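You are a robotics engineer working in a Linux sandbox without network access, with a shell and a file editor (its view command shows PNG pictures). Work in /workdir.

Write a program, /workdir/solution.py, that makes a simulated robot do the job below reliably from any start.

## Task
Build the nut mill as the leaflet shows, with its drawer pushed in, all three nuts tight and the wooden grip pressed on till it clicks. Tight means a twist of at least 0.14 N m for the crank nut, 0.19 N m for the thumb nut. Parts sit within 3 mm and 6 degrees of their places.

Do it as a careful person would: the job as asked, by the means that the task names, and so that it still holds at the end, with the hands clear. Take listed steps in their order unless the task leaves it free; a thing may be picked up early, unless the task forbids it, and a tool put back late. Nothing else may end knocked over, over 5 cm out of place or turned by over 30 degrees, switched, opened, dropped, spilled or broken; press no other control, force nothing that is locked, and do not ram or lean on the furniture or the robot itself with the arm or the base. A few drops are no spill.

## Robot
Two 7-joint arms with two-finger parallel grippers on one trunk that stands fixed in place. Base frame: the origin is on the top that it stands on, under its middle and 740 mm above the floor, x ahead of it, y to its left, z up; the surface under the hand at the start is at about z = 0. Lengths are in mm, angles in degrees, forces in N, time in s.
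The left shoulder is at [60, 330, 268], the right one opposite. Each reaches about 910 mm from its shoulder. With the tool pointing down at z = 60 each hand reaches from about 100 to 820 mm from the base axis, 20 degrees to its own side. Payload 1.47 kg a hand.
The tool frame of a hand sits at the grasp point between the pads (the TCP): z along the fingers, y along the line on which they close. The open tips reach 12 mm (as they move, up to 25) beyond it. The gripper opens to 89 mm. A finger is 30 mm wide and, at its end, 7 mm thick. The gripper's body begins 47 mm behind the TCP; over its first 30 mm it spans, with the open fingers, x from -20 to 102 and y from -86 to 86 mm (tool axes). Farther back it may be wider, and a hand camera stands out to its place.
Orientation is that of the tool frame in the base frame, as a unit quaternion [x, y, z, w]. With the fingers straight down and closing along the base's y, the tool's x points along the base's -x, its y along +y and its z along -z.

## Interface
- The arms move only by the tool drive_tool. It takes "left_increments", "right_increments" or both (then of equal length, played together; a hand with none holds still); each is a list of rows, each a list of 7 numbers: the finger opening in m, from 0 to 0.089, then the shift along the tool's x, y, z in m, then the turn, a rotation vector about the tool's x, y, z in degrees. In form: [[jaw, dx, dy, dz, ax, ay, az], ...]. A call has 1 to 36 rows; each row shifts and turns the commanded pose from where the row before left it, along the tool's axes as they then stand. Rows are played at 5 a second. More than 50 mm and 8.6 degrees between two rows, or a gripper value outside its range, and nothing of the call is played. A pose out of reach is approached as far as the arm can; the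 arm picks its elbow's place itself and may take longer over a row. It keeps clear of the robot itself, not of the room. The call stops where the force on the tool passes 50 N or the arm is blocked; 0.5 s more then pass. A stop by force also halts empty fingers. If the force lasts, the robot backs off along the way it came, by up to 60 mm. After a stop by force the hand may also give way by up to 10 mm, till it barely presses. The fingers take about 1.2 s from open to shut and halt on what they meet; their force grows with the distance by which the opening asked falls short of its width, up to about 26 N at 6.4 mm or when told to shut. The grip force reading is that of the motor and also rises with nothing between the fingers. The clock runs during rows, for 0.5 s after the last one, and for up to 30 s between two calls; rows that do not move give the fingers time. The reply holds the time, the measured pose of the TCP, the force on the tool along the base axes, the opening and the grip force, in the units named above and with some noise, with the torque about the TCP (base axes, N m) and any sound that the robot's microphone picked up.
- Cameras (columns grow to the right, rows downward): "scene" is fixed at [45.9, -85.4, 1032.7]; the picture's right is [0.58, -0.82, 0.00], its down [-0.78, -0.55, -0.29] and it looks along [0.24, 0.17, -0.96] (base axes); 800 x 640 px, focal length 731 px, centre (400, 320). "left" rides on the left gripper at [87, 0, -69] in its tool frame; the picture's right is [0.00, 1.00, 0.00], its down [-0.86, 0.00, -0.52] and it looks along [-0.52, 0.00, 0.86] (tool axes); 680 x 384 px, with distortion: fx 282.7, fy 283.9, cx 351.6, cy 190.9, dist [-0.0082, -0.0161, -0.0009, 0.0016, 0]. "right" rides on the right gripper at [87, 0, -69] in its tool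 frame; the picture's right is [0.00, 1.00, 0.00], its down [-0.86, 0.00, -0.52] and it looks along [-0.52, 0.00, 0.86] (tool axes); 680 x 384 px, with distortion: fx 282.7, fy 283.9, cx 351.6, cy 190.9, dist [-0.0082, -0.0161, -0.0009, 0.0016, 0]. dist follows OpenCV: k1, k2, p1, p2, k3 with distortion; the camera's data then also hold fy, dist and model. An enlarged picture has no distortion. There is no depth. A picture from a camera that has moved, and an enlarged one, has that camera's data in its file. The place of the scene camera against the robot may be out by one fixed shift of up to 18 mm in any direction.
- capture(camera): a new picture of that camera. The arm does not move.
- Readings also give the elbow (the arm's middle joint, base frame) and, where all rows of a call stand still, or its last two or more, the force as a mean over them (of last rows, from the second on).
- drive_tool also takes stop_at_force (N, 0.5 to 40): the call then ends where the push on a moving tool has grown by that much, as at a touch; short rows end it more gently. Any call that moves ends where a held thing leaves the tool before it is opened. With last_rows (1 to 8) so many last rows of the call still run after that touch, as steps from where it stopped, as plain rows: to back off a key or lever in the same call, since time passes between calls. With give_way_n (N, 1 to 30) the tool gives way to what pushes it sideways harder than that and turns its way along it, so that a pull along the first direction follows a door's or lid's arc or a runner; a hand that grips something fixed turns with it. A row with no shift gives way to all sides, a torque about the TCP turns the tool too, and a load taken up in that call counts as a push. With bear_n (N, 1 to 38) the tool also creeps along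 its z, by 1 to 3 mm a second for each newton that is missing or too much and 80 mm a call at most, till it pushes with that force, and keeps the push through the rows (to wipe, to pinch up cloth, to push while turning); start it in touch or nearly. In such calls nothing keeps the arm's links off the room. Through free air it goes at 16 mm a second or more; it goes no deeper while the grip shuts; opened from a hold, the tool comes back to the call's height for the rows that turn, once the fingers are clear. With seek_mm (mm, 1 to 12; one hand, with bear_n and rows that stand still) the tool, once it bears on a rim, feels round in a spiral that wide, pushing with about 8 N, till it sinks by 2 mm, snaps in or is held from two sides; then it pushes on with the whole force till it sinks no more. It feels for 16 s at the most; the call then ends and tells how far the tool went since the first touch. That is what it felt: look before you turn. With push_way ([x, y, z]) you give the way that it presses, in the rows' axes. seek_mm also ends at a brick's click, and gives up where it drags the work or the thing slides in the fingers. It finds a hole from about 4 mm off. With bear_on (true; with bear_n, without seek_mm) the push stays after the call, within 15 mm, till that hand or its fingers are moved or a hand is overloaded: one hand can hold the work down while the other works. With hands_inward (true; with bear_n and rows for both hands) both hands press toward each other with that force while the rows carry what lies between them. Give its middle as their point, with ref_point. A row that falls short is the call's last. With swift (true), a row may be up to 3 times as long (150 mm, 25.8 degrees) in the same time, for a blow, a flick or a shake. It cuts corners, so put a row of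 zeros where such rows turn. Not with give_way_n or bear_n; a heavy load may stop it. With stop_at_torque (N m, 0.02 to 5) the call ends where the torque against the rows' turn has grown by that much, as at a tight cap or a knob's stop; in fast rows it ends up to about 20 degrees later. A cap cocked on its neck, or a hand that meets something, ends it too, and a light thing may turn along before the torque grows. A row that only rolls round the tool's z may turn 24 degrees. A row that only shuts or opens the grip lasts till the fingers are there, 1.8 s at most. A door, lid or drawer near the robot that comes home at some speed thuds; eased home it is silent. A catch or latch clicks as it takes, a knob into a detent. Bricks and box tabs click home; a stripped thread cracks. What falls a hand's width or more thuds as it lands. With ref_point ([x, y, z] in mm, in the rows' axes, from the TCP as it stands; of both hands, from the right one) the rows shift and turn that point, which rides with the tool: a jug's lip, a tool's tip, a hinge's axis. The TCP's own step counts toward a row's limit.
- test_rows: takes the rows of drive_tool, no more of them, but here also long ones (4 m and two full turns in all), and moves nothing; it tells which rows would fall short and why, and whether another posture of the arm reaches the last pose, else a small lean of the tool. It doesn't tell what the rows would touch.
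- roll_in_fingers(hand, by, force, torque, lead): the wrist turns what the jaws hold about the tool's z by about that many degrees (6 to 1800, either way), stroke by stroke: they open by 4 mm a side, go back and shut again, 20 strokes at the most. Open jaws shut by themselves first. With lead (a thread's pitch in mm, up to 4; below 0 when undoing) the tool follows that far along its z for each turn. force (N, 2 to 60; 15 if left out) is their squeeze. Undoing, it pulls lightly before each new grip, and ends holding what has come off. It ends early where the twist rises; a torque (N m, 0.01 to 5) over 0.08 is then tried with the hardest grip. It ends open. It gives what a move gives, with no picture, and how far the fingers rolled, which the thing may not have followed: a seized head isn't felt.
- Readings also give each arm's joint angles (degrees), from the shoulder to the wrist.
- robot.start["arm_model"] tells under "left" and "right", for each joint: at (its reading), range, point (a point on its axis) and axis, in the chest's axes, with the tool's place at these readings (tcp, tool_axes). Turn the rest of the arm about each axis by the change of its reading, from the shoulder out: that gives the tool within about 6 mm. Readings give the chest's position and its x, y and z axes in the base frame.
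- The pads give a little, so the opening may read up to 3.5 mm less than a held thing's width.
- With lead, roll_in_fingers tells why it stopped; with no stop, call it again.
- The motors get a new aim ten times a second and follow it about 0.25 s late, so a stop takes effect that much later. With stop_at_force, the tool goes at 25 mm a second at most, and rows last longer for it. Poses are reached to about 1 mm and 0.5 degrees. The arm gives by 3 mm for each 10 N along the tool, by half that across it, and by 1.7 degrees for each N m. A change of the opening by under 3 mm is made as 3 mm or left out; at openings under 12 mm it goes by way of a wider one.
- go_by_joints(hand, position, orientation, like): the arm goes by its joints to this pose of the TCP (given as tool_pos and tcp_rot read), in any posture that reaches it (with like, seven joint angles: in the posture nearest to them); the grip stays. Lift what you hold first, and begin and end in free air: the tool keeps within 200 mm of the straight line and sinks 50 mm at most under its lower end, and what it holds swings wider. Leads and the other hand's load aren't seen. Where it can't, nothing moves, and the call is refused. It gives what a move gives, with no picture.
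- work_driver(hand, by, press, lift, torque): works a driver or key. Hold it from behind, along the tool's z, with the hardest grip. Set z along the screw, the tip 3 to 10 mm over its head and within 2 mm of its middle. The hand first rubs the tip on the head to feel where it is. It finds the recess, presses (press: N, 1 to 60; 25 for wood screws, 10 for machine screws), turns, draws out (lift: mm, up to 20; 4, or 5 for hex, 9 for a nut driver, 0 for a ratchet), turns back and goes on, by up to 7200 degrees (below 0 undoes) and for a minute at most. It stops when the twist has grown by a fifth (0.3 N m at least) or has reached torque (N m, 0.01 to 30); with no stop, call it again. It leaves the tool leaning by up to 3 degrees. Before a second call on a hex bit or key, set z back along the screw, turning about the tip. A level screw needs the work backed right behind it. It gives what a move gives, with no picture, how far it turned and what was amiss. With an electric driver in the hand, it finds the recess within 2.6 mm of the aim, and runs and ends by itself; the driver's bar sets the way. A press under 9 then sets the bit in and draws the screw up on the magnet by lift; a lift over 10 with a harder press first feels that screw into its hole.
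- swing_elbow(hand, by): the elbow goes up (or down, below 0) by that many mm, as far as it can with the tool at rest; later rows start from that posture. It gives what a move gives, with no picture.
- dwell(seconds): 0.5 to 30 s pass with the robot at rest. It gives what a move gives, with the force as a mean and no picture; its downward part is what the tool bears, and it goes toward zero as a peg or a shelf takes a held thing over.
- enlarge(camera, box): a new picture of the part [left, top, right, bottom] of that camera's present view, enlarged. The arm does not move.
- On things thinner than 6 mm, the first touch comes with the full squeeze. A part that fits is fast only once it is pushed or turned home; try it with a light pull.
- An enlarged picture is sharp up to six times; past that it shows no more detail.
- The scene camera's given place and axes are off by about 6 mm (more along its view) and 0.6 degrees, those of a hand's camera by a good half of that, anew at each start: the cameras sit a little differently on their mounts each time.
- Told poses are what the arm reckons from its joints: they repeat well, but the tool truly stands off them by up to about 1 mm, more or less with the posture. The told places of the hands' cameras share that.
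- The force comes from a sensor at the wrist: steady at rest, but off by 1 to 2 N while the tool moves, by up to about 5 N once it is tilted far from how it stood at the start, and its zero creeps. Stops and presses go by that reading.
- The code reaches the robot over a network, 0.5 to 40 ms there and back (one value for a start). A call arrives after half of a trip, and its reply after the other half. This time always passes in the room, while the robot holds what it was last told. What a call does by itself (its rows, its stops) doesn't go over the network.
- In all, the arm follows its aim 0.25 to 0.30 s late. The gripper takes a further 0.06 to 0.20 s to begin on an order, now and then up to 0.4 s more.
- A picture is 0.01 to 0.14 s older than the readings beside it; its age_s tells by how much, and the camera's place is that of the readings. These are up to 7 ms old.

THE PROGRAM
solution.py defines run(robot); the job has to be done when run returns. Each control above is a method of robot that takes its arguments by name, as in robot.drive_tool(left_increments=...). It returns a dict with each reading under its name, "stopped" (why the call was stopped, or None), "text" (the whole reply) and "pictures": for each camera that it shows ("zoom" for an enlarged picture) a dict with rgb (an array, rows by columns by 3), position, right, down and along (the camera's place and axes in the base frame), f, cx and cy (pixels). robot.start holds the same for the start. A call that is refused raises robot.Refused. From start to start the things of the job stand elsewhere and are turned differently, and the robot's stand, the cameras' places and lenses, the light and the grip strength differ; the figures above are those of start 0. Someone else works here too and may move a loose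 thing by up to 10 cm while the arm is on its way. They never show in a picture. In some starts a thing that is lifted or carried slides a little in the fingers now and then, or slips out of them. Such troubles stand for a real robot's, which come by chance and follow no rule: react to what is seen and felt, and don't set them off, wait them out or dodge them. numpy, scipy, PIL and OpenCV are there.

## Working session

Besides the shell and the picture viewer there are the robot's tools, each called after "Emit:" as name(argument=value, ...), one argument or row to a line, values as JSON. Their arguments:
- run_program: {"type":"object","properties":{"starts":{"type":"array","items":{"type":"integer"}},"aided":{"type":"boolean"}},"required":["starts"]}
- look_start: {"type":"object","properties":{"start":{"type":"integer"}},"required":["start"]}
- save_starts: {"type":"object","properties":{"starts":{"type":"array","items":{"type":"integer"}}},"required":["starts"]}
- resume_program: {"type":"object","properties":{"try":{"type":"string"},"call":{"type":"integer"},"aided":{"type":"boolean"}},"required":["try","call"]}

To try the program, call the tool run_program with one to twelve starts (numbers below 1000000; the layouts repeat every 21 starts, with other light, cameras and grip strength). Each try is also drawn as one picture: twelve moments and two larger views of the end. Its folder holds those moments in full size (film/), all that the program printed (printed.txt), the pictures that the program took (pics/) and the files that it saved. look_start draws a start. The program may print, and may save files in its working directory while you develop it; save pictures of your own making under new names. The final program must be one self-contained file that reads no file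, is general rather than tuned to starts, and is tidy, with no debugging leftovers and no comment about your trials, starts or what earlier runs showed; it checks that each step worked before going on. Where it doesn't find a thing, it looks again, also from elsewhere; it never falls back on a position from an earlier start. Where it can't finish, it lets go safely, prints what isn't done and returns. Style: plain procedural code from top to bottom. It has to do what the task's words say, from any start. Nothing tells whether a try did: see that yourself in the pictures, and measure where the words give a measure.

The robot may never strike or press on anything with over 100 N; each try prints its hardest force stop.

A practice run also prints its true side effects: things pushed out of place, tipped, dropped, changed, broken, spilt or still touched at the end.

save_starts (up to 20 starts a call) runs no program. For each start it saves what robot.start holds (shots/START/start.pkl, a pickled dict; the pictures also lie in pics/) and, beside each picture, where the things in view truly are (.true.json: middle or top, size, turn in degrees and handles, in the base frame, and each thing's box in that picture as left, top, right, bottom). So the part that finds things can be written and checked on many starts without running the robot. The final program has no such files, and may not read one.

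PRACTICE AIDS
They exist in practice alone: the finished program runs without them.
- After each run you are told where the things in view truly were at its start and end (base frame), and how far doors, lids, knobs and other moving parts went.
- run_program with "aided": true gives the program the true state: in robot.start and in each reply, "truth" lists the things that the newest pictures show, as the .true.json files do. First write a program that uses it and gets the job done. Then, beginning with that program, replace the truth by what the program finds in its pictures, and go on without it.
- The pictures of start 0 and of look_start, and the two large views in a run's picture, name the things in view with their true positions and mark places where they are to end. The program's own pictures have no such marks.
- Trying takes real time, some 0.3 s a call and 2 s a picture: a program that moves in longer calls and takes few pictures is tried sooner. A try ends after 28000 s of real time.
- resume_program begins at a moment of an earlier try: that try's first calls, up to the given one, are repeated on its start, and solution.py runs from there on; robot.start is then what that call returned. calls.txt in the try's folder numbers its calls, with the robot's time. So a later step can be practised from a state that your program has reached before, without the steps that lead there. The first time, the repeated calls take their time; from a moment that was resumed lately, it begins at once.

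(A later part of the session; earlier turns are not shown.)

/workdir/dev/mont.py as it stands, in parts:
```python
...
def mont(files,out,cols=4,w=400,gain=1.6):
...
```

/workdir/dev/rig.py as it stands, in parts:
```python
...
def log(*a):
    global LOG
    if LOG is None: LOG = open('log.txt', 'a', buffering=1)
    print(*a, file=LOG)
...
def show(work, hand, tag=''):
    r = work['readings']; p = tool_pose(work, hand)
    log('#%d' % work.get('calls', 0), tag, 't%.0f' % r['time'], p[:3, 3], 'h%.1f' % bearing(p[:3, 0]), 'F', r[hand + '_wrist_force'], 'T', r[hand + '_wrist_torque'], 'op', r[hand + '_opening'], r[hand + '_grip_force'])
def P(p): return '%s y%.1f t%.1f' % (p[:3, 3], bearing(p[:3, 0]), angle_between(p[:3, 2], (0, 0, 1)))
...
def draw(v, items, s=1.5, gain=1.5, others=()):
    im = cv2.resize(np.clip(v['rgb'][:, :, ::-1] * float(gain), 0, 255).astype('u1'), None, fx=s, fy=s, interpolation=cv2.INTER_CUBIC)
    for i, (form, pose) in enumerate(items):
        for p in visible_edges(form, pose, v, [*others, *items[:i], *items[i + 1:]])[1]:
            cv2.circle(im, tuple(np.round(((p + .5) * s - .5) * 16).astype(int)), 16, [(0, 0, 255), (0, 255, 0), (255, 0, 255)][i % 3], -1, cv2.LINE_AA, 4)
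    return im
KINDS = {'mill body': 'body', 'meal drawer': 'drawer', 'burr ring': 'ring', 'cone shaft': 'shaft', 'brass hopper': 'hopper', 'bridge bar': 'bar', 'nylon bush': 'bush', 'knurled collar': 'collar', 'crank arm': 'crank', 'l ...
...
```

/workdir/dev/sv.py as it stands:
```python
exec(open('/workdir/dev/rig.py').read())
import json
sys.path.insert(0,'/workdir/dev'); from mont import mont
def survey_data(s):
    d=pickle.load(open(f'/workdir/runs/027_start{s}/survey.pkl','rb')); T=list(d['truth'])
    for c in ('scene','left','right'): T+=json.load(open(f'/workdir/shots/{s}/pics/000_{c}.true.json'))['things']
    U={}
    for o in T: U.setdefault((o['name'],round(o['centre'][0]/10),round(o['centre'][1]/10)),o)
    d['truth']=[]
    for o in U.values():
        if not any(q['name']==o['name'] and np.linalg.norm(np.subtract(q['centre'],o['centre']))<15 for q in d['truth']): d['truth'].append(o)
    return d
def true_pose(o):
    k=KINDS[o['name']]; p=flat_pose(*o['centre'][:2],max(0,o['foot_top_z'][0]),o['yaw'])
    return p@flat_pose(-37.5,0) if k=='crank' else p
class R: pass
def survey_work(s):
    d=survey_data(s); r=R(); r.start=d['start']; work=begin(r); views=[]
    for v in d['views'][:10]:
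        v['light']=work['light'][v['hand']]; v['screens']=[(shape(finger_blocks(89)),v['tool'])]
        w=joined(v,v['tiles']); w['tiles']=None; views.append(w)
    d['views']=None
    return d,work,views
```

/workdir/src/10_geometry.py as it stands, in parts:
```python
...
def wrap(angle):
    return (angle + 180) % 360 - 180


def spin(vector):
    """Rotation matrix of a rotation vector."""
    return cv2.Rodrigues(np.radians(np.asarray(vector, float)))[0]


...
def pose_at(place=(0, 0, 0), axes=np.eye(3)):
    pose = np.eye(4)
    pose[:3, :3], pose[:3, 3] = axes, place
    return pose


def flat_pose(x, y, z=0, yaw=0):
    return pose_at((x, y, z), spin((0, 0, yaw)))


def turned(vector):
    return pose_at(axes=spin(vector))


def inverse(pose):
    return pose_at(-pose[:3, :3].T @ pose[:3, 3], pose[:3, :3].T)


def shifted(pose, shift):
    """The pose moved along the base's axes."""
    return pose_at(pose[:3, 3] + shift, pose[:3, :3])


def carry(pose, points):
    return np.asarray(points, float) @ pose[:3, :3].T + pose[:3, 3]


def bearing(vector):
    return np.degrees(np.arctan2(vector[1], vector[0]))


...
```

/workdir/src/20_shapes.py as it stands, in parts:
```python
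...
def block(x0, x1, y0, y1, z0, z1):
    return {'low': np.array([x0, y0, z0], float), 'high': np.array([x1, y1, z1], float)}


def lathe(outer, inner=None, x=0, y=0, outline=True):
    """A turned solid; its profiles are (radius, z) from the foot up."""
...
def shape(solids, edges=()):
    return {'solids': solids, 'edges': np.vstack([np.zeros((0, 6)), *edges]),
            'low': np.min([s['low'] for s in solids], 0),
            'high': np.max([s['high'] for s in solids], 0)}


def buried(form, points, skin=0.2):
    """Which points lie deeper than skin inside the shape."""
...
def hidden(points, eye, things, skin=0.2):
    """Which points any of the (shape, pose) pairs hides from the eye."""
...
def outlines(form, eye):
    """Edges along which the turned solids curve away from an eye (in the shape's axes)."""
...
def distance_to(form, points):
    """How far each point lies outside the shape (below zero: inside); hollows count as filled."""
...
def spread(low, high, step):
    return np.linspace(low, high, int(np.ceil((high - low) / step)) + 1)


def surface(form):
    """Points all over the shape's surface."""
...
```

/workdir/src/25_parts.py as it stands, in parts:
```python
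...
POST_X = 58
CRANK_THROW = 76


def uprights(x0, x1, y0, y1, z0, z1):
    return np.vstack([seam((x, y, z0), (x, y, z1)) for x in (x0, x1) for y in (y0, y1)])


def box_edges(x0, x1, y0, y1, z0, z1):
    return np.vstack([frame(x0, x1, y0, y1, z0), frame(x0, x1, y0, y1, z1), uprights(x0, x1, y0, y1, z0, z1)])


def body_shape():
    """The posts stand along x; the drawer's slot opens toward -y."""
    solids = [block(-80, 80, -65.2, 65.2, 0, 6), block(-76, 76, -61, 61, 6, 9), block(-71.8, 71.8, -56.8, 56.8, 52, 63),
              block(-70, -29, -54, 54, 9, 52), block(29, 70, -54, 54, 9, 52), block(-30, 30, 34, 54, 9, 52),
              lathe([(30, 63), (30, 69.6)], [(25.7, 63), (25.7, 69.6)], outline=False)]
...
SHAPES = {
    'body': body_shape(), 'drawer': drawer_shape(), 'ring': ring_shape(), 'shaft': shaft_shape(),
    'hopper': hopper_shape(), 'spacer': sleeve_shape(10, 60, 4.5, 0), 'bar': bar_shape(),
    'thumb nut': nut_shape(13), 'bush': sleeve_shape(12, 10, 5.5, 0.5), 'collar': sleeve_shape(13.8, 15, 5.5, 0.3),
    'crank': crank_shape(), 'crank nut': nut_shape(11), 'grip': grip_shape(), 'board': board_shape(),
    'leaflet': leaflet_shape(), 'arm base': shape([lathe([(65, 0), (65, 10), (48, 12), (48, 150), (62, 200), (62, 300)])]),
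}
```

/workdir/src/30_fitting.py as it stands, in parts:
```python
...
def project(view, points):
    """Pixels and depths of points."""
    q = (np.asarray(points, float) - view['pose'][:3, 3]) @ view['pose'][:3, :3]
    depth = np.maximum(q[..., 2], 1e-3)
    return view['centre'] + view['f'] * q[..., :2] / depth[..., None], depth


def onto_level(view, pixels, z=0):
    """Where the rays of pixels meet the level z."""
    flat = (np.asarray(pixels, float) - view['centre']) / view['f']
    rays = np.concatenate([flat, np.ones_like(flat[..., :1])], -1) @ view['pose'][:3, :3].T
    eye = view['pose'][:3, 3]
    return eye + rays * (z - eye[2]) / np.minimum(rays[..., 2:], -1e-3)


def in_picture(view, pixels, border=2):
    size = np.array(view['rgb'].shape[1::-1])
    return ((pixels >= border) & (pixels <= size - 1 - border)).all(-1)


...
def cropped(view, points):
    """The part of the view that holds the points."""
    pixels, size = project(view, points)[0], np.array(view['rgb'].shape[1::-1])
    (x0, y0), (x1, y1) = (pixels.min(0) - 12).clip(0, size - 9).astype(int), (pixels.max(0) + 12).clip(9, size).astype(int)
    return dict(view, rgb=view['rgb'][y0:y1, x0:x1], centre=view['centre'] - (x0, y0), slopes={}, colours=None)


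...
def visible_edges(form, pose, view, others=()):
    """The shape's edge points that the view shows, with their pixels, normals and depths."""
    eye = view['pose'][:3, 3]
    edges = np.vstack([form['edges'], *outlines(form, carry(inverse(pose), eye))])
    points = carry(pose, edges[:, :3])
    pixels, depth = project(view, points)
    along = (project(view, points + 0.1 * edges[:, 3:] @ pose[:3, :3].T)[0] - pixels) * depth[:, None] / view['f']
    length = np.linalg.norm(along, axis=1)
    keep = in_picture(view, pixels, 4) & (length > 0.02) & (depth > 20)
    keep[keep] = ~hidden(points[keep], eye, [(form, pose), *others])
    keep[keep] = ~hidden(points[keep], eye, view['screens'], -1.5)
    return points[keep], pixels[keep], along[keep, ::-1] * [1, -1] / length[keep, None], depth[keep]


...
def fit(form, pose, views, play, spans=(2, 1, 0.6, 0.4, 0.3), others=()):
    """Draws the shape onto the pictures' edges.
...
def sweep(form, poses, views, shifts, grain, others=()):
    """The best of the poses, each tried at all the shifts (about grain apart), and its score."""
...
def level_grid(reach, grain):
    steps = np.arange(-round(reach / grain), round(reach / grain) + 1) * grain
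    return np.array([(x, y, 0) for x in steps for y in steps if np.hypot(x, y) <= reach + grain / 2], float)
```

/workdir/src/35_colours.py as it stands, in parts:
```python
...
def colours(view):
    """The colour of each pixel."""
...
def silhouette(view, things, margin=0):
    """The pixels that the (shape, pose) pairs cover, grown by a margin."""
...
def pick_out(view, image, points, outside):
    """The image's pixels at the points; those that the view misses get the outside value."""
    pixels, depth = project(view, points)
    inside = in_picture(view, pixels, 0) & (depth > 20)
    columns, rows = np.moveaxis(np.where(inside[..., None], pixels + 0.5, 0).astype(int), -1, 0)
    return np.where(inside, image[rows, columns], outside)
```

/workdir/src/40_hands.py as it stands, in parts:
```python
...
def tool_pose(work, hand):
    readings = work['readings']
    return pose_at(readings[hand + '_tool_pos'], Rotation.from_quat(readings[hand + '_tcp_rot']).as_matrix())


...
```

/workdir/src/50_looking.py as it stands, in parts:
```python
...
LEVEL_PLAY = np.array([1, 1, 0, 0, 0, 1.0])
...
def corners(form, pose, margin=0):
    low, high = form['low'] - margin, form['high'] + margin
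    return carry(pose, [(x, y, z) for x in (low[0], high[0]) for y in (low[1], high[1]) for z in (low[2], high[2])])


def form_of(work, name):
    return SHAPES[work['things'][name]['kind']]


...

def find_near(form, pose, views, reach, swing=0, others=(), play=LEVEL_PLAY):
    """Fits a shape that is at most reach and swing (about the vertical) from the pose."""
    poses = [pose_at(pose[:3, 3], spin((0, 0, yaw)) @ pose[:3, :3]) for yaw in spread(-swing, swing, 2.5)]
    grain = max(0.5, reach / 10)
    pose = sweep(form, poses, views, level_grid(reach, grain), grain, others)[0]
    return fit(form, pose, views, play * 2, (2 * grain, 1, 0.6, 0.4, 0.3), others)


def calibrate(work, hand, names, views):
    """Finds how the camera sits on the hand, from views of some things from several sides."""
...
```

```bash
cd /workdir; python - <<'E'
s=open('src/30_fitting.py').read()
old=s[s.index("    eye = view['pose'][:3, 3]\n    edges = np.vstack"):s.index("    length = np.linalg.norm(along")]
new='''    eye = view['pose'][:3, 3]
    members = [(form, pose)] + [(part, pose @ seat) for part, seat in form.get('fitted', ())]
    edges = [(np.vstack([part['edges'], *outlines(part, carry(inverse(at), eye))]), at) for part, at in members]
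    points = np.vstack([carry(at, some[:, :3]) for some, at in edges])
    tangents = np.vstack([some[:, 3:] @ at[:3, :3].T for some, at in edges])
    pixels, depth = project(view, points)
    along = (project(view, points + 0.1 * tangents)[0] - pixels) * depth[:, None] / view['f']
'''
s=s.replace(old,new).replace("[(form, pose), *others])","[*members, *others])")
open('src/30_fitting.py','w').write(s)

s=open('src/25_parts.py').read()
s=s.replace('''CRANK_THROW = 76
''','''CRANK_THROW = 76
PARTS = ('drawer', 'ring', 'shaft', 'hopper', 'spacer 1', 'spacer 2', 'bar', 'thumb nut 1', 'thumb nut 2',
         'bush', 'collar', 'crank', 'crank nut', 'grip')
ROUND = ('ring', 'hopper', 'spacer', 'thumb nut', 'bush', 'collar', 'crank nut', 'grip')
TWO_FACED = ('spacer', 'bush', 'collar', 'bar')
ON_BOARD = {'bar': flat_pose(0, -3, 18), 'shaft': flat_pose(0, 42.3, 11)}


def kind_of(name):
    return name.rstrip(' 12')


def shape_of(name):
    return SHAPES[kind_of(name)]
''')
open('src/25_parts.py','w').write(s)
E
cat > src/55_finding.py <<'E'
# ---------------------------------------------------------------------------------------------
# Finding things in wide views
# ---------------------------------------------------------------------------------------------

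CELL = 5
LYING_TILT = {'grip': 82, 'hopper': 73, 'shaft': 96}
# Things that look much the same after half a turn, and the point that they turn about.
HALF_TURNS = {'drawer': (0, 9.8), 'crank': (37.5, 0), 'board': (0, 0)}


def middle_of(form, pose):
    return carry(pose, (form['low'] + form['high']) / 2)


def resting(form, axes, place=(0, 0, 0)):
    """The pose with those axes that has the shape's middle over the place and its underside level with it."""
    pose = pose_at(axes=axes)
    return shifted(pose, np.subtract(place, (*middle_of(form, pose)[:2], carry(pose, surface(form))[:, 2].min())))


def stances(kind, fallen):
    """Rotations in which a part comes to rest."""
    turns = [(0, 0, 0)] + [(0, tilt, 0) for tilt in (-14, 12) if kind == 'crank']
    if kind == 'grip' or fallen and kind in (*ROUND, 'shaft'):
        turns.append((0, LYING_TILT.get(kind, 90), 0))
    elif fallen:
        turns += [(90, 0, 0), (-90, 0, 0)]
    if fallen and kind not in (*TWO_FACED, 'shaft'):
        turns.append((0, 166 if kind == 'crank' else 180, 0))
    return [spin(turn) for turn in turns]


def level_cells(low, high, z=0):
    return np.stack(np.meshgrid(*map(np.arange, low, high, (CELL, CELL)), [z], indexing='ij'), -1)[:, :, 0]


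def unexplained(work, view):
    """Colours of the pixels that no known thing accounts for; the rest is -1."""
    known = [(shape_of(name), pose_of(work, name)) for name in work['things']]
    return np.where(silhouette(view, view['screens'] + known, 2.5), -1, colours(view).astype(np.int8))


def likely_places(kind, cells, views, images, count):
    """The cells that show the kind's colour in most views."""
    hits, seen = np.zeros((2, *cells.shape[:2]), np.float32)
    for view, image in zip(views, images):
        colour = pick_out(view, image, cells, -1)
        hits += colour == COLOUR_OF[kind]
        seen += colour >= 0
    size = np.mean((SHAPES[kind]['high'] - SHAPES[kind]['low'])[:2]) / CELL
    share = (hits / (seen + 0.5)) ** 2
    heat = cv2.GaussianBlur(share, (0, 0), 0.3 * size) - cv2.GaussianBlur(share, (0, 0), 0.8 * size)
    if size < 10:
        heat -= cv2.GaussianBlur(share, (0, 0), 1.2 * size)
    places, least = [], max(0.01, 0.1 * heat.max())
    while len(places) < count and heat.max() > least:
        row, column = np.unravel_index(heat.argmax(), heat.shape)
        places.append(cells[row, column])
        cv2.circle(heat, (int(column), int(row)), int(0.6 * size) + 1, 0, -1)
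    return places


def best_views(work, views, form, place, others):
    """The views that show best what may stand at the place, cut down to it."""
    reach = np.linalg.norm(form['high'] - form['low']) / 2 + 12
    box = place + np.array([(x, y, z) for x in (-reach, 0, reach) for y in (-reach, 0, reach) for z in (3, form['high'][2])])
    core, worth = (box + box.mean(0)) / 2, []
    for view in views:
        pixels, depth = project(view, core)
        shown = in_picture(view, pixels) & ~hidden(core, view['pose'][:3, 3], [*view['screens'], *others])
        worth.append(shown.mean() ** 2 * view['f'] / depth.mean())
    return [cropped(views[i], box) for i in np.argsort(worth)[::-1][:4] if worth[i] > 0.3 * max(worth)]


def colour_share(kind, pose, views, others=()):
    """How well the part's outline is filled with its colour, from 0 to 1."""
    hits = total = 0
    for view in views:
        inside = silhouette(view, [(SHAPES[kind], pose)], -1) & ~silhouette(view, [*view['screens'], *others])
        hits, total = hits + (colours(view)[inside] == COLOUR_OF[kind]).sum(), total + inside.sum()
    return min(1, (4 if kind in ('collar', 'shaft') else 2) * hits / (total + 20))


def rated(kind, form, pose, views, others, span=2):
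    """The pose drawn onto the views, after its score."""
    play = np.array([3, 3, 3, 5, 5, 5]) if kind == 'crank' else 3 * LEVEL_PLAY
    pose, match = fit(form, pose, views, play, (1.5 * span, span, 2, 1.2, 0.8), others)
    return match * colour_share(kind, pose, views, others), pose


def try_at(work, name, place, views, fallen=False):
    """The pose near the place in which the thing suits the views best, after its score."""
    kind, form, others = kind_of(name), form_of(work, name), things_near(work, place, name)
    views = best_views(work, views, form, place, others)
    size = np.linalg.norm((form['high'] - form['low'])[:2])
    grain, offers = max(1.5, size / 35), [(0, None)]
    for axes in stances(kind, fallen) if views else ():
        yaws = range(0, 360, 8 if size > 80 else 15) if kind not in ROUND or abs(axes[2, 2]) < 0.9 else [0]
        poses = [resting(form, spin((0, 0, yaw)) @ axes, place) for yaw in yaws]
        pose = sweep(form, poses, views[:2], level_grid(8 + size / 8, grain), grain, others)[0]
        offers.append(rated(kind, form, pose, views, others, 2 * grain))
        if kind in HALF_TURNS:
            pivot = flat_pose(*HALF_TURNS[kind])
            offers.append(rated(kind, form, offers[-1][1] @ pivot @ turned((0, 0, 180)) @ inverse(pivot), views, others))
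    return max(offers, key=lambda offer: offer[0])


def offers_for(work, name, views, images, fallen):
    """Poses in which the thing may rest, after their scores."""
    kind, (low, high) = kind_of(name), work['table']
    if 'body' in work['things']:
        low, high = np.maximum(low, pose_of(work, 'body')[:2, 3] - 650), np.minimum(high, pose_of(work, 'body')[:2, 3] + 650)
    height = {'body': 55, 'board': 8, 'crank': 12, 'grip': 14, 'spacer': 30}.get(kind, 0.8 * SHAPES[kind]['high'][2])
    cells = level_cells(low, high, min(height, 12) if fallen else height)
    places = likely_places(kind, cells, views, images, 3 if np.ptp(SHAPES[kind]['edges'][:, :2]) > 80 else 10)
    return [try_at(work, name, place * (1, 1, 0), views, fallen) for place in places]


def overlaps(work, name, pose):
    """Whether a thing at that pose would take the room of another part."""
    form = shape_of(name)
    return any(np.mean(distance_to(shape_of(other), carry(inverse(pose_of(work, other)) @ pose, surface(form))) < 2) > 0.3
               or distance_to(form, carry(inverse(pose), [middle_of(shape_of(other), pose_of(work, other))]))[0] < 0
               for other in work['things'] if other in PARTS)


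def find_things(work, names, views, fallen=False, least=0.22):
    """Adds those of the named things that the views show."""
    missing = [name for name in names if name not in work['things']]
    images = [unexplained(work, view) for view in views] if missing else []
    offers = [(*offer, kind) for kind in {kind_of(name) for name in missing}
              for offer in offers_for(work, kind, views, images, fallen)]
    for score, pose, kind in sorted(offers, key=lambda offer: -offer[0]):
        name = next((name for name in missing if kind_of(name) == kind and name not in work['things']), None)
        if name and score > least and not overlaps(work, name, pose):
            work['things'][name] = {'pose': pose, 'doubt': 2}
            log('   found', name, P(pose), '%.2f' % score)


def find_table(work, views):
    """Sets the bounds of the top that the views show, and takes walls to stand on them."""
    cells = level_cells((-100, -1000), (1000, 1200))
    blue = sum(pick_out(view, colours(view), cells, -1) == TABLE for view in views) > 0
    blue = cv2.morphologyEx(blue.astype(np.uint8), cv2.MORPH_OPEN, np.ones((7, 7)))
    labels, sizes = cv2.connectedComponentsWithStats(blue)[1:3]
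    points = cells[np.isin(labels, 1 + np.flatnonzero(sizes[1:, 4] > 400))][:, :2]
    (_, y0), (x1, y1) = work['table'] = np.array([points.min(0), points.max(0)])
    foot = [(x, y) for x in spread(-350, x1, 14) for y in (y0, y1)] + [(x1, y) for y in spread(y0, y1, 14)]
    work['walls'] = np.array([(x, y, z, 6) for x, y in foot for z in range(0, 760, 14)])


def find_leaflets(work, views):
    form, (near, far) = SHAPES['leaflet'], work['table']
    shifts = np.array([(x, y, 0) for x in np.arange(far[0] - 150, far[0] - 60, 6) for y in np.arange(near[1], far[1], 6)])
    inner, outer = form['edges'][::4, :3] * (0.94, 0.95, 0.9) + (0, 0, 12), form['edges'][::4, :3] * (1.1, 1.05, 1)
    for name in ('leaflet 1', 'leaflet 2'):
        scores = np.zeros(len(shifts))
        for view in views:
            a, b = (pick_out(view, colours(view), shifts[:, None] + points, -1) for points in (inner, outer))
            scores += ((a == PALE) & (b == TABLE)).sum(1) - (a == TABLE).sum(1)
        place = shifts[scores.argmax()]
        near_views = [cropped(view, corners(form, pose_at(place), 20)) for view in views]
        pose, match = fit(form, pose_at(place), near_views, 10 * LEVEL_PLAY, (12, 6, 3, 2))
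        log('   leaflet', P(pose), match, scores.max())
        if match > 0.12 and scores.max() > 20:
            work['things'][name] = {'pose': pose, 'doubt': 3}
        shifts = shifts[np.abs(shifts[:, 1] - place[1]) > 400]


def find_clutter(work, views):
    """Points on whatever else stands on the table: what views show as something, and none as the table."""
    cells, levels = level_cells(*work['table']), np.arange(3, 180, 8)
    images, height = [unexplained(work, view) for view in views], np.zeros(cells.shape[:2], np.float32)
    for z in levels:
        votes, spots = np.zeros(height.size), np.arange(height.size)
        for view, image in zip(views, images):
            points = cells.reshape(-1, 3)[spots] + (0, 0, z)
            votes[spots] += pick_out(view, image, points, -1) > TABLE
            bare = pick_out(view, colours(view), points, -1) == TABLE
            votes[spots[bare]], spots = 0, spots[~bare]
        height.flat[votes >= 2] = z + 5
    work['height'] = height
    height[height > levels[-1]] = 300
    lowest = cv2.erode(height, np.ones((3, 3)))
    work['clutter'] = np.array([(*cells[i, j, :2], z, 3) for i, j in np.argwhere(height)
                                for z in np.arange(height[i, j], lowest[i, j] - 1, -8)]).reshape(-1, 4)
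E
python - <<'E'
s=open('/workdir/src/50_looking.py').read()
a=s.index('def form_of('); b=s.index('def find_near')
new='''def riders(work, name):
    return [other for other, thing in work['things'].items() if thing.get('on') == name]


def form_of(work, name):
    """A thing's shape, together with the parts that sit on it."""
    return dict(shape_of(name), fitted=[(shape_of(other), work['things'][other]['seat']) for other in riders(work, name)])


def pose_of(work, name):
    thing = work['things'][name]
    if 'hand' in thing:
        return tool_pose(work, thing['hand']) @ thing['in hand']
    return pose_of(work, thing['on']) @ thing['seat'] if 'on' in thing else thing['pose']


def things_near(work, place, name):
    """The shapes and poses of the things that may hide some of the named one at that place."""
    return [(shape_of(other), pose_of(work, other)) for other in work['things'] if other not in (name, *riders(work, name))
            and distance_to(shape_of(other), carry(inverse(pose_of(work, other)), [place]))[0] < 130]


def neighbours(work, name):
    return things_near(work, pose_of(work, name)[:3, 3], name)


'''
s=s[:a]+new+s[b:]
open('/workdir/src/50_looking.py','w').write(s)
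E
cat > dev/t2.py <<'E'
exec(open('/workdir/dev/sv.py').read())
ims=[]
for s in map(int,sys.argv[1:]):
    out=[]; log=lambda *a: out.append(a)
    t0=time.time(); d,work,views=survey_work(s); T=work['things']
    find_table(work,views)
    for i,h in enumerate(HANDS): T['arm base %d'%(i+1)]=dict(pose=flat_pose(*work['shoulder'][h][:2]),doubt=0)
    def err(k,p):
        c=middle_of(SHAPES[k],p); o=min(d['truth'],key=lambda o:np.linalg.norm((c-o['centre'])[:2])+(0 if KINDS.get(o['name'])==k else 10)); e=np.linalg.norm((c-o['centre'])[:2])
        return '%s%.1f'%('' if KINDS.get(o['name'])==k else o['name'][-6:]+'!',e)+('/%.0f'%wrap(bearing(p[:3,0])-o['yaw']) if k in('drawer','crank','board') else '') if e<15 else 'X%d,%d'%tuple(c[:2])
    find_things(work,['body'],views,least=0.08)
    for n,p in ON_BOARD.items(): T[n]=dict(on='board',seat=p,doubt=2)
    SHAPES['board']['fitted']=[]
    fo=form_of(work,'board'); del T['bar'],T['shaft']; _f=form_of
    form_of=lambda w,n: fo if n=='board' else _f(w,n)
    find_things(work,['board'],views,least=0.08); form_of=_f
    for n,p in ON_BOARD.items(): T[n]=dict(on='board',seat=p,doubt=2)
    for h in ('right','left'): calibrate(work,h,['body','board'],views)
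    t1=time.time(); find_leaflets(work,views); t2=time.time()
    find_things(work,PARTS,views); t3=time.time(); find_clutter(work,views)
    sc={a[1]:a[3] for a in out if 'found' in a[0]}
    print(s,'t %.0f %.0f %.0f %.0f'%(t1-t0,t2-t1,t3-t2,time.time()-t3),len(work['clutter']),'MISSING',[n for n in PARTS if n not in T],' '.join('%s %s(%s)'%(n,sc[n],err(kind_of(n),pose_of(work,n))) for n in sc),[(round(a[2],2),a[3]) for a in out if 'leaf' in a[0]])
    H=work['height']; im=cv2.applyColorMap(np.clip(H*1.5,0,255).astype('u1'),cv2.COLORMAP_JET); im[H==0]=255
    for n in T:
        for p in carry(pose_of(work,n),surface(shape_of(n))):
            i,j=((p[:2]-work['table'][0])/CELL).round().astype(int)
            if 0<=i<H.shape[0] and 0<=j<H.shape[1] and H[i,j]==0: im[i,j]=(170,170,170)
    im=im[::-1,::-1][:,:260]; im=np.pad(im,((0,175-im.shape[0]),(0,260-im.shape[1]),(0,0))); ims.append(cv2.resize(im,None,fx=2,fy=2,interpolation=0))
mont(ims,'/workdir/dev/m%s.png'%sys.argv[1],2,520,1)
E
export OMP_NUM_THREADS=1; python dev/t2.py 0 1 2 4 > /tmp/o1 2>&1 & python dev/t2.py 5 6 7 8 9 >/tmp/o2 2>&1; wait; cat /tmp/o1 /tmp/o2
```

```text
0 t 14 1 12 1 73714 MISSING [] body 0.16(0.2) board 0.25(0.4/0) crank 0.71(0.7/0) grip 0.58(0.6) drawer 0.52(0.7/0) bush 0.51(0.1) spacer 1 0.50(0.9) collar 0.48(0.3) crank nut 0.48(0.3) spacer 2 0.42(0.6) hopper 0.41(0.1) ring 0.40(0.4) thumb nut 1 0.36(0.4) thumb nut 2 0.33(0.7) [(np.float64(0.28), np.float64(104.0)), (np.float64(0.29), np.float64(30.0))]
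1 t 13 1 10 1 79597 MISSING [] body 0.20(0.6) board 0.47(0.9/0) collar 0.65(0.4) spacer 1 0.56(0.1) thumb nut 1 0.56(0.8) spacer 2 0.55(0.7) grip 0.54(0.8) crank 0.51(0.1/1) drawer 0.50(1.4/-0) bush 0.48(0.6) ring 0.46(0.8) crank nut 0.43(0.3) hopper 0.42(0.3) thumb nut 2 0.38(0.1) [(np.float64(0.31), np.float64(100.0)), (np.float64(0.39), np.float64(37.0))]
2 t 11 1 14 1 97710 MISSING [] body 0.20(1.1) board 0.27(ge bar!2.9/0) bush 0.51(1.6) spacer 1 0.48(1.6) spacer 2 0.48(1.0) crank 0.46(0.3/1) drawer 0.45(1.1/-0) crank nut 0.41(0.2) collar 0.38(0.4) ring 0.37(1.1) thumb nut 1 0.36(2.3) grip 0.36(1.5) thumb nut 2 0.35(0.5) hopper 0.33(1.3) [(np.float64(0.37), np.float64(78.0)), (np.float64(0.38), np.float64(59.0))]
4 t 12 1 11 1 100753 MISSING [] body 0.26(0.5) board 0.22(ge bar!1.8/0) crank 0.50(1.3/0) drawer 0.42(X264,626) spacer 1 0.39(1.4) crank nut 0.39(1.8) thumb nut 1 0.37(0.4) spacer 2 0.36(0.6) bush 0.34(2.4) grip 0.33(2.2) hopper 0.31(1.3) thumb nut 2 0.30(0.9) ring 0.29(0.9) collar 0.27(2.7) [(np.float64(0.32), np.float64(82.0)), (np.float64(0.26), np.float64(53.0))]
5 t 14 1 10 1 96308 MISSING [] body 0.32(1.4) board 0.28(ge bar!4.0/-0) crank 0.61(0.5/-0) drawer 0.46(X332,741) bush 0.42(0.6) spacer 1 0.39(1.4) thumb nut 1 0.35(0.7) grip 0.34(0.4) collar 0.34(0.5) crank nut 0.33(0.5) ring 0.30(0.9) thumb nut 2 0.29(1.1) spacer 2 0.29(2.1) hopper 0.26(2.3) [(np.float64(0.21), np.float64(79.0)), (np.float64(0.33), np.float64(65.0))]
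6 t 11 1 11 1 95039 MISSING [] body 0.25(0.2) board 0.25(ge bar!3.5/-0) collar 0.53(0.3) drawer 0.52(1.2/0) crank 0.51(0.6/-0) bush 0.50(0.5) spacer 1 0.47(0.4) spacer 2 0.47(0.8) ring 0.45(0.3) crank nut 0.42(0.3) thumb nut 1 0.41(0.4) grip 0.39(0.9) hopper 0.33(1.1) thumb nut 2 0.29(0.1) [(np.float64(0.4), np.float64(65.0)), (np.float64(0.28), np.float64(64.0))]
7 t 9 1 12 1 87578 MISSING [] body 0.57(1.4) board 0.38(ge bar!2.3/-0) spacer 1 0.54(0.6) grip 0.51(0.3) crank 0.48(1.0/-0) spacer 2 0.48(0.8) bush 0.48(0.3) drawer 0.47(1.0/1) collar 0.47(0.5) ring 0.45(1.2) hopper 0.40(1.4) crank nut 0.39(1.1) thumb nut 1 0.38(0.6) thumb nut 2 0.35(1.2) [(np.float64(0.27), np.float64(82.0)), (np.float64(0.33), np.float64(80.0))]
8 t 13 1 14 1 77926 MISSING [] body 0.15(2.1) board 0.41(3.2/-1) crank 0.47(1.6/0) spacer 1 0.41(1.9) spacer 2 0.40(1.9) grip 0.40(1.6) collar 0.40(1.1) drawer 0.39(0.6/0) crank nut 0.39(0.5) ring 0.38(2.1) thumb nut 1 0.38(0.3) bush 0.34(1.6) thumb nut 2 0.32(2.9) hopper 0.31(2.3) [(np.float64(0.26), np.float64(96.0)), (np.float64(0.45), np.float64(30.0))]
9 t 12 1 11 1 81640 MISSING ['thumb nut 2'] body 0.22(0.4) board 0.22(0.9/-0) spacer 1 0.55(0.3) grip 0.49(1.3) crank 0.49(0.8/-0) collar 0.49(0.7) bush 0.47(0.7) spacer 2 0.43(0.6) ring 0.43(1.2) drawer 0.43(0.8/-0) thumb nut 1 0.42(1.1) crank nut 0.41(0.9) hopper 0.31(1.2) [(np.float64(0.34), np.float64(92.0)), (np.float64(0.4), np.float64(52.0))]
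```

View /workdir/dev/m5.png

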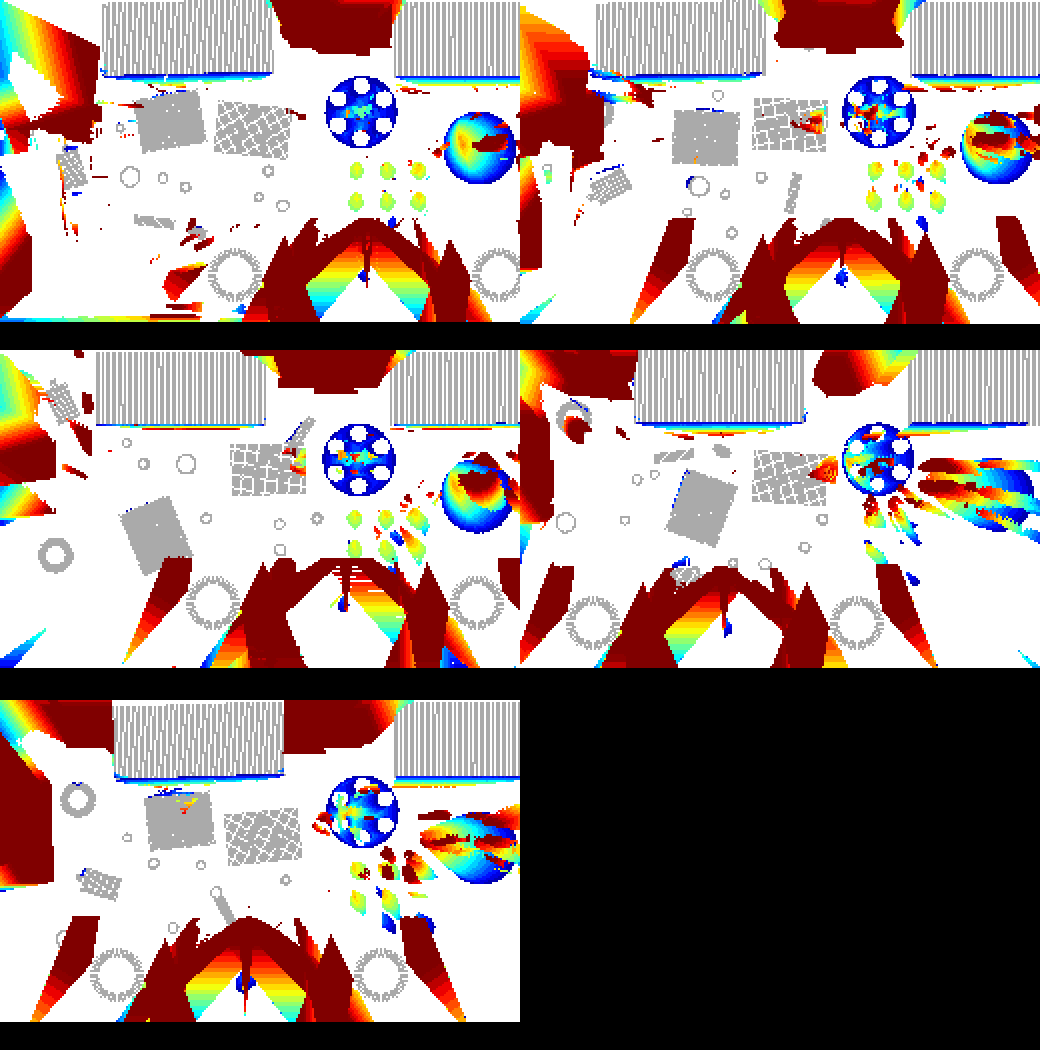

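```bash
cd /workdir; cat > /tmp/a.py <<'E'
exec(open('/workdir/dev/sv.py').read())
SHAPES['mast']=shape([lathe([(52,0),(52,30)]),lathe([(25,30),(25,400)],x=-20)],[rim(52,0),rim(52,30),rim(25,100,-20),rim(25,200,-20)])
ims=[]
for s in (0,7):
    d,work,views=survey_work(s)
    for i in (2,5,6,9):
        c=cropped(views[i],corners(block(-70,70,-70,70,0,200),np.eye(4)))
        im=draw(c,[(SHAPES['mast'],np.eye(4))],1,1.5); ims.append(cv2.resize(im,(300,int(300*im.shape[0]/im.shape[1])))[:330])
mont(ims,'/workdir/dev/m.png',4,280,1)
E
python /tmp/a.py
```

```text
(no output)
```

View /workdir/dev/m.png

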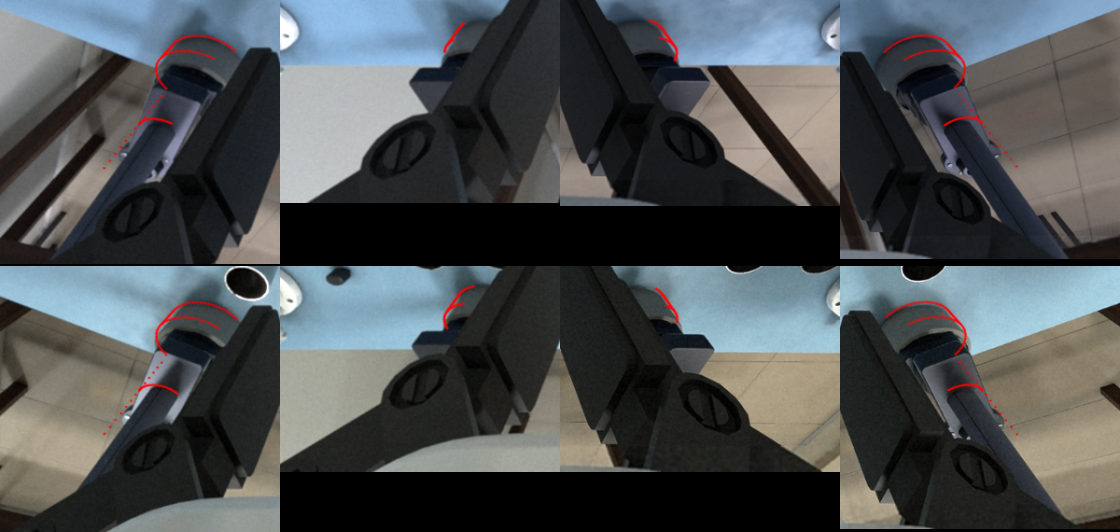

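```bash
cd /workdir; python - <<'E'
s=open('src/25_parts.py').read()
s=s.replace("(62, 200), (62, 300)])]),\n","(62, 200), (62, 300)])]),\n    'mast': shape([lathe([(53, 0), (53, 90)]), lathe([(34, 90), (34, 700)], x=-12)]),\n")
open('src/25_parts.py','w').write(s)
s=open('src/55_finding.py').read()
a=s.index('def find_clutter')
s=s[:a]+'''def find_clutter(work, views):
    """Points on whatever else stands on the table: what several views show in front of it, and none as bare."""
    (x0, y0), (x1, y1) = work['table']
    top, images = [(shape([block(x0 + 15, x1 - 15, y0 + 15, y1 - 15, 0, 0)]), np.eye(4))], []
    for view in views:
        rows, columns = np.indices(view['rgb'].shape[:2])[:, ::4, ::4]
        inside = buried(top[0][0], onto_level(view, np.dstack([columns, rows])).reshape(-1, 3), -0.1).reshape(rows.shape)
        images.append((unexplained(work, view) > TABLE) & (cv2.resize(np.uint8(inside), view['rgb'].shape[1::-1]) > 0))
    cells = level_cells(*work['table'])
    height = np.zeros(cells.shape[:2], np.float32)
    for z in range(3, 125, 8):
        votes, spots = np.zeros(height.size), np.arange(height.size)
        for view, image in zip(views, images):
            points = cells.reshape(-1, 3)[spots] + (0, 0, z)
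            votes[spots] += pick_out(view, image, points, False)
            bare = pick_out(view, colours(view), points, -1) == TABLE
            votes[spots[bare]], spots = 0, spots[~bare]
        solid = cv2.morphologyEx(np.uint8(votes >= (2 if z < 20 else 3)).reshape(height.shape), cv2.MORPH_OPEN, np.ones((2, 2)))
        height[solid > 0] = z + 5
    work['height'] = height
    lowest = cv2.erode(height, np.ones((3, 3)))
    work['clutter'] = np.array([(*cells[i, j, :2], z, 4) for i, j in np.argwhere(height)
                                for z in np.arange(height[i, j], lowest[i, j] - 1, -8)]).reshape(-1, 4)
'''
s=s.replace('''def colour_share(kind, pose, views, others=()):
    """How well the part's outline is filled with its colour, from 0 to 1."""
    hits = total = 0
    for view in views:
        inside = silhouette(view, [(SHAPES[kind], pose)], -1) & ~silhouette(view, [*view['screens'], *others])
        hits, total = hits + (colours(view)[inside] == COLOUR_OF[kind]).sum(), total + inside.sum()
    return min(1, (4 if kind in ('collar', 'shaft') else 2) * hits / (total + 20))
''','''def colour_share(form, pose, colour, views, others=()):
    """How much of the shape's outline is filled with that colour."""
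    hits = total = 0
    for view in views:
        inside = silhouette(view, [(form, pose)], -1) & ~silhouette(view, [*view['screens'], *others])
        hits, total = hits + (colours(view)[inside] == colour).sum(), total + inside.sum()
    return hits / (total + 20)


def colour_match(kind, pose, views, others=()):
    """How well the colours suit a part at that pose, from 0 to 1."""
    share = colour_share(SHAPES[kind], pose, COLOUR_OF[kind], views, others)
    knob = shape(SHAPES['drawer']['solids'][-1:])
    no_knob = colour_share(knob, pose, TABLE, views, others) if kind == 'drawer' else 0
    return min(1, (4 if kind in ('collar', 'shaft') else 2) * share) * (1 - 0.7 * no_knob)
''').replace("match * colour_share(kind, pose, views, others)","match * colour_match(kind, pose, views, others)")
open('src/55_finding.py','w').write(s)
E
sed -i "s/^    def err(k,p):/    T['mast']=dict(pose=np.eye(4),doubt=0)\n    def err(k,p):/; s/' '.join('%s %s(%s)'%(n,sc\[n\],err(kind_of(n),pose_of(work,n))) for n in sc),.*/[sc['drawer'],err('drawer',pose_of(work,'drawer'))])/" dev/t2.py
export OMP_NUM_THREADS=1; python dev/t2.py 0 1 2 4 > /tmp/o1 2>&1 & python dev/t2.py 5 6 7 8 9 >/tmp/o2 2>&1; wait; cat /tmp/o1 /tmp/o2; python -c "
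import cv2,numpy as np
cv2.imwrite('dev/m.png',cv2.resize(np.vstack([cv2.imread('dev/m0.png'),cv2.imread('dev/m5.png')]),None,fx=.75,fy=.75,interpolation=3))"
```

```text
0 t 13 1 12 1 7762 MISSING [] ['0.52', '0.7/0']
1 t 13 1 11 1 8502 MISSING [] ['0.50', '1.4/-0']
2 t 11 1 13 1 12085 MISSING [] ['0.45', '1.1/-0']
4 t 11 1 12 1 11649 MISSING [] ['0.42', 'X264,626']
5 t 14 1 12 1 10581 MISSING [] ['0.41', '2.3/-0']
6 t 12 1 11 1 12022 MISSING [] ['0.52', '1.2/0']
7 t 9 1 11 1 10857 MISSING [] ['0.47', '1.0/1']
8 t 13 1 12 1 7957 MISSING [] ['0.39', '0.6/0']
9 t 13 1 11 1 11105 MISSING ['thumb nut 2'] ['0.43', '0.8/-0']
```

View /workdir/dev/m.png

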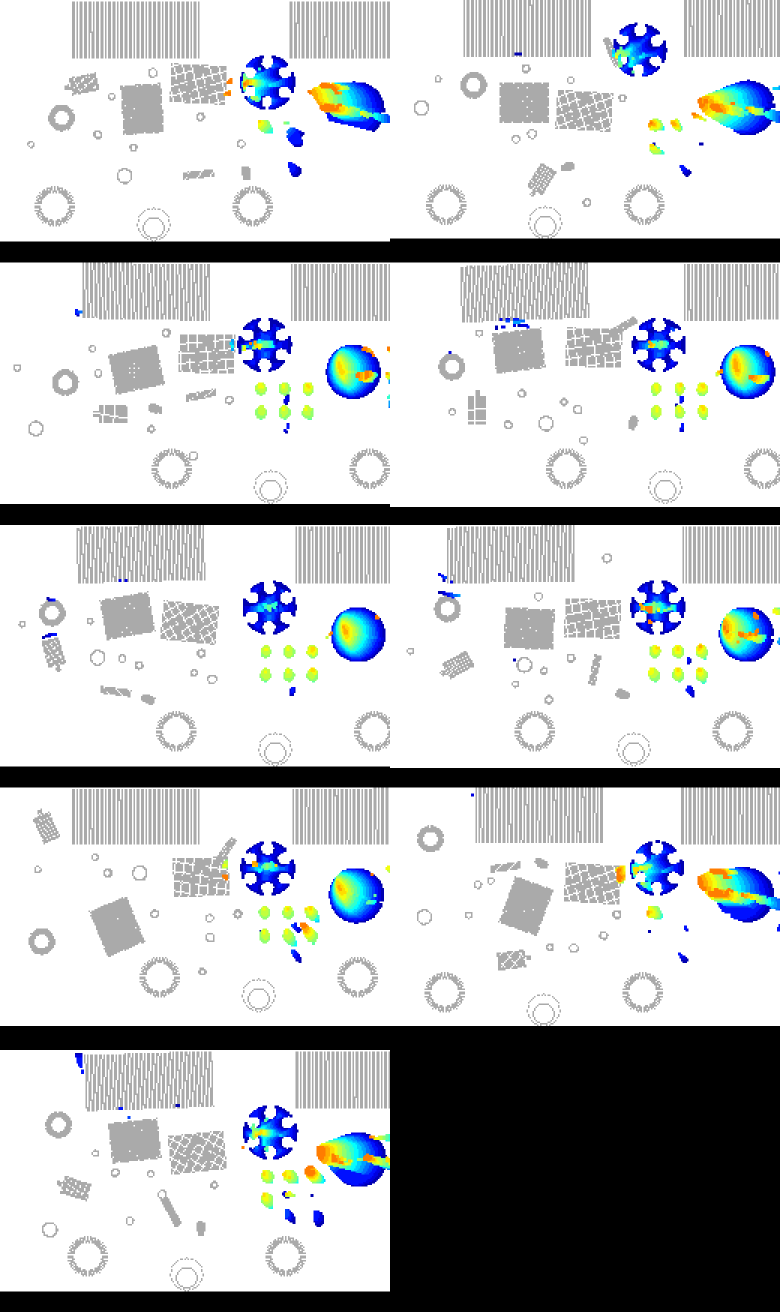

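```bash
cd /workdir
tail -32 runs/026_start10/log.txt | cut -c1-260; grep -v '^ *$' runs/016_start10/log.txt | cut -c1-200 | head -50
```

```text
28 [461.  170.2 195.5] [0.2, 2.6, -0.1] [0.12, -0.08, 0.01] 25.6
29 [460.6 170.1 195.1] [0.8, 2.8, 1.0] [0.14, -0.12, 0.0] 25.6
30 [460.9 169.9 194.3] [0.4, 2.9, 4.9] [0.16, -0.18, -0.04] 25.6
31 [460.9 169.4 194. ] [0.7, 3.0, 7.7] [0.12, -0.23, -0.05] 25.6
32 [460.9 169.3 193.6] [1.4, 1.9, 11.4] [0.05, -0.26, -0.1] 25.6
33 [461.5 169.1 191.8] [1.2, 0.5, 14.0] [0.03, -0.31, -0.09] 25.6
34 [460.6 169.1 189.3] [1.9, -0.6, 13.9] [0.04, -0.34, -0.07] 25.6
   #580 drive_tool: heard: snap
35 [460.5 169.2 188.2] [3.0, -2.2, 13.0] [0.02, -0.33, -0.19] 25.6
time: 1090.5
left_tool_pos: [460.5, 169.2, 188.2]
left_tcp_rot: [0.75, 0.017, 0.662, -0.006]
left_wrist_force: [3.0, -2.2, 13.0]
left_wrist_torque: [0.02, -0.33, -0.19]
left_opening: 25.6
left_grip_force: 28.1
left_joint angles: [63.0, -11.2, -22.5, 165.1, -132.7, 67.7, 159.3]
left_elbow: [73.9, 347.9, 565.1]
right_tool_pos: [348.4, -249.8, 278.6]
right_tcp_rot: [1.0, 0.001, 0.004, -0.001]
right_wrist_force: [0.2, -0.1, 0.5]
right_wrist_torque: [0.04, 0.0, 0.0]
right_opening: 25.6
right_grip_force: 0.1
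right_joint angles: [-11.4, -38.9, 20.7, 140.1, 13.2, 76.8, 2.0]
right_elbow: [-79.0, -283.0, 526.9]
left joints allow a turn about the tool's z of: [330.0, -10.0]
chest position: [0.2, 0.1, 268.0]
chest axes: [[1.0, 0.0, 0.0002], [0.0, 1.0, 0.0001], [-0.0002, -0.0001, 1.0]]
heard: snap
['stopped', 'text', 'time', 'left_tool_pos', 'left_tcp_rot', 'left_wrist_force', 'left_wrist_torque', 'left_opening', 'left_grip_force', 'left_joint angles', 'left_elbow', 'right_tool_pos', 'right_tcp_rot', 'right_wrist_force', 'right_wrist_torque', 'right_ope
CHECKPOINT pressed call 581
   measure drawer [136.   471.29   0.  ] y8.7 t0.0 moved [ 0.   -2.71  0.  ] match 0.35
   short -0.6972027868610544
#51 gripped drawer t69 [138.1 455.6  41.3] h-81.2 F [0.9, 1.5, 0.7] T [-0.15, 0.12, -0.08] op 55.0 27.4
   held drawer d [-0.07 -0.11 -0.04] 0.28 free [-0.15 -0.21 -0.02] [0.01 0.05 0.01] 0.26
#53 lifted t71 [138.5 455.8  76.8] h-81.2 F [0.8, 1.3, 0.0] T [-0.15, 0.11, -0.06] op 55.0 27.9
   held drawer d [0.11 0.07 0.06] 0.25 free [-0.04  0.12  0.13] [-0.22 -0.08  0.4 ] 0.27
   held drawer d [0.07 0.06 0.04] 0.30 free [-0.01  0.09  0.07] [ 0.05 -0.03 -0.09] 0.30
#63 [   0.41 -110.47   13.5 ] y-0.1 t0.4 t84 [325.6 228.2  54.8] h-172.0 F [-0.2, 0.5, -0.3] T [-0.07, -0.04, 0.05] op 55.0 27.2
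#64 floor [   0.76 -111.09    9.66] y-0.1 t0.2 t85 [325.1 227.9  51. ] h-172.1 F [-0.1, 0.5, 0.2] T [-0.06, -0.06, 0.04] op 55.0 27.3
#69 [   0.17 -110.86   12.12] y-0.1 t0.5 t90 [325.3 229.   53.5] h-172.4 F [0.0, 0.4, -0.1] T [-0.05, -0.04, 0.04] op 55.0 27.1
2.1861118215510693
#70 [ -0.54 -64.11  12.86] y-0.0 t0.1 t93 [371.5 235.4  54.2] h-172.0 F [-4.4, 0.1, 1.3] T [-0.1, -0.14, -0.06] op 55.0 27.4
#72 touch [ -0.03 -64.18  12.46] y0.1 t0.1 t94 [371.5 234.9  53.8] h-171.9 F [-2.0, -1.3, -0.4] T [-0.06, 0.0, -0.05] op 55.0 27.6
#78 touch [  0.75 -62.28  10.89] y0.1 t0.2 t100 [373.4 234.5  52.2] h-172.1 F [-1.4, 0.4, 0.4] T [-0.09, -0.05, 0.02] op 55.0 27.3
#84 touch [  1.28 -62.33  11.86] y0.0 t0.1 t105 [373.5 233.9  53.2] h-172.1 F [-4.3, -2.8, 1.0] T [-0.01, -0.09, 0.1] op 55.0 27.0
#87 touch [ -0.9  -62.32  11.79] y-0.0 t0.2 t108 [373.4 236.2  53.2] h-172.2 F [-4.3, 2.1, 0.5] T [-0.09, -0.11, -0.01] op 55.0 27.3
#91 [  0.49 -61.84  11.99] y-0.3 t0.3 t112 [373.8 234.7  53.3] h-172.2 F [-1.3, 0.2, 0.2] T [-0.09, -0.03, 0.02] op 55.0 27.3
6.0580264917762685
#98  t129 [365.5 234.4  46.1] h7.5 F [-0.8, 0.7, 0.7] T [-0.07, 0.03, 0.03] op 0.0 10.8
[ -0.17 -86.06  46.1 ] y89.9 t179.7
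   measure body [452.64 245.99   0.  ] y-82.6 t0.0 moved [1.81 0.42 0.  ] match 0.44
   measure drawer [433.59 242.12   9.5 ] y-82.5 t0.0 moved [ 3.09 -0.75 -0.  ] match 0.54
[  1.39 -19.38   9.5 ] y0.1 t0.0
CHECKPOINT drawer call 103
   measure ring [453.51 431.86  -0.  ] y79.0 t0.0 moved [ 0.51 -0.14 -0.  ] match 0.62
   short -0.5791265821961091
#118 gripped ring t150 [453.5 432.1  34.2] h33.8 F [0.2, 0.3, 0.9] T [-0.05, 0.03, 0.01] op 48.0 27.1
   held ring d [0.52 0.12 0.  ] 0.42 free [0.39 0.18 0.56] [-0.02  0.28  0.  ] 0.61
#120 lifted t152 [453.4 432.4  69.5] h33.8 F [0.2, 0.3, -1.2] T [-0.04, 0.02, 0.01] op 48.0 27.7
   held ring d [ 0.01  0.01 -0.  ] 0.57 free [-0.19  0.02  0.2 ] [-0.03 -0.    0.  ] 0.60
   held ring d [ 0.  0. -0.] 0.62 free [-0.18 -0.03  0.18] [ 0.06 -0.02 -0.  ] 0.64
   measure body [452.41 246.3    0.  ] y-82.5 t0.0 moved [-0.23  0.31 -0.  ] match 0.43
#129 over t161 [452.6 246.4 107.7] h-37.4 F [0.3, 0.4, -1.0] T [-0.06, 0.04, 0.01] op 48.0 27.2
#131 down short -0.4 t163 [453.  246.6  98.1] h-37.4 F [0.3, 0.3, 2.3] T [0.0, 0.05, -0.01] op 48.0 27.6
   lateral [0.38 0.24] time 11.516021013259888
#133 open t164 [453.2 246.3  97.3] h-37.4 F [0.0, 0.4, 0.3] T [-0.06, -0.01, 0.01] op 55.7 0.0
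   after ring [-0.32  0.44 63.64] y90.0 t0.0 0.61
CHECKPOINT ring call 135
   measure shaft [428.02  26.28  11.  ] y-101.9 t0.0 moved [ 0.02  0.28 -0.  ] match 0.50
   short -0.7975891069339114
#148 gripped shaft t183 [428.1  26.5 108.1] h-42.5 F [0.4, 0.6, 0.6] T [-0.09, 0.02, 0.01] op 9.9 28.2
   held shaft d [ 0.39  0.2  -0.  ] 0.33 free [-0.02  0.12  0.23] [ 0.05 -0.2   0.05] 0.43
#150 lifted t184 [428.1  26.1 143.5] h-42.5 F [0.6, 0.4, -0.7] T [-0.06, 0.07, 0.0] op 9.9 28.3
   held shaft d [-0.08 -0.02  0.  ] 0.49 free [-0.21  0.    0.07] [-0.01 -0.06  0.03] 0.52
   held shaft d [0.04 0.01 0.  ] 0.36 free [ 1.11 -0.44 -0.07] [0.19 0.34 0.02] 0.42
   measure body [452.83 246.24   0.  ] y-82.4 t0.0 moved [ 0.42 -0.06  0.  ] match 0.42
#160 over t194 [452.5 246.1 188.4] h-7.6 F [0.1, 0.3, -0.7] T [-0.05, 0.02, 0.01] op 9.9 27.7
#162 down short 2.0 t196 [453.  246.6 154.1] h-7.0 F [0.5, 0.3, 0.9] T [-0.05, -0.03, 0.01] op 9.9 27.6
   lateral [0.89 0.19] time 13.675305843353271
CHECKPOINT shaft held call 163
```

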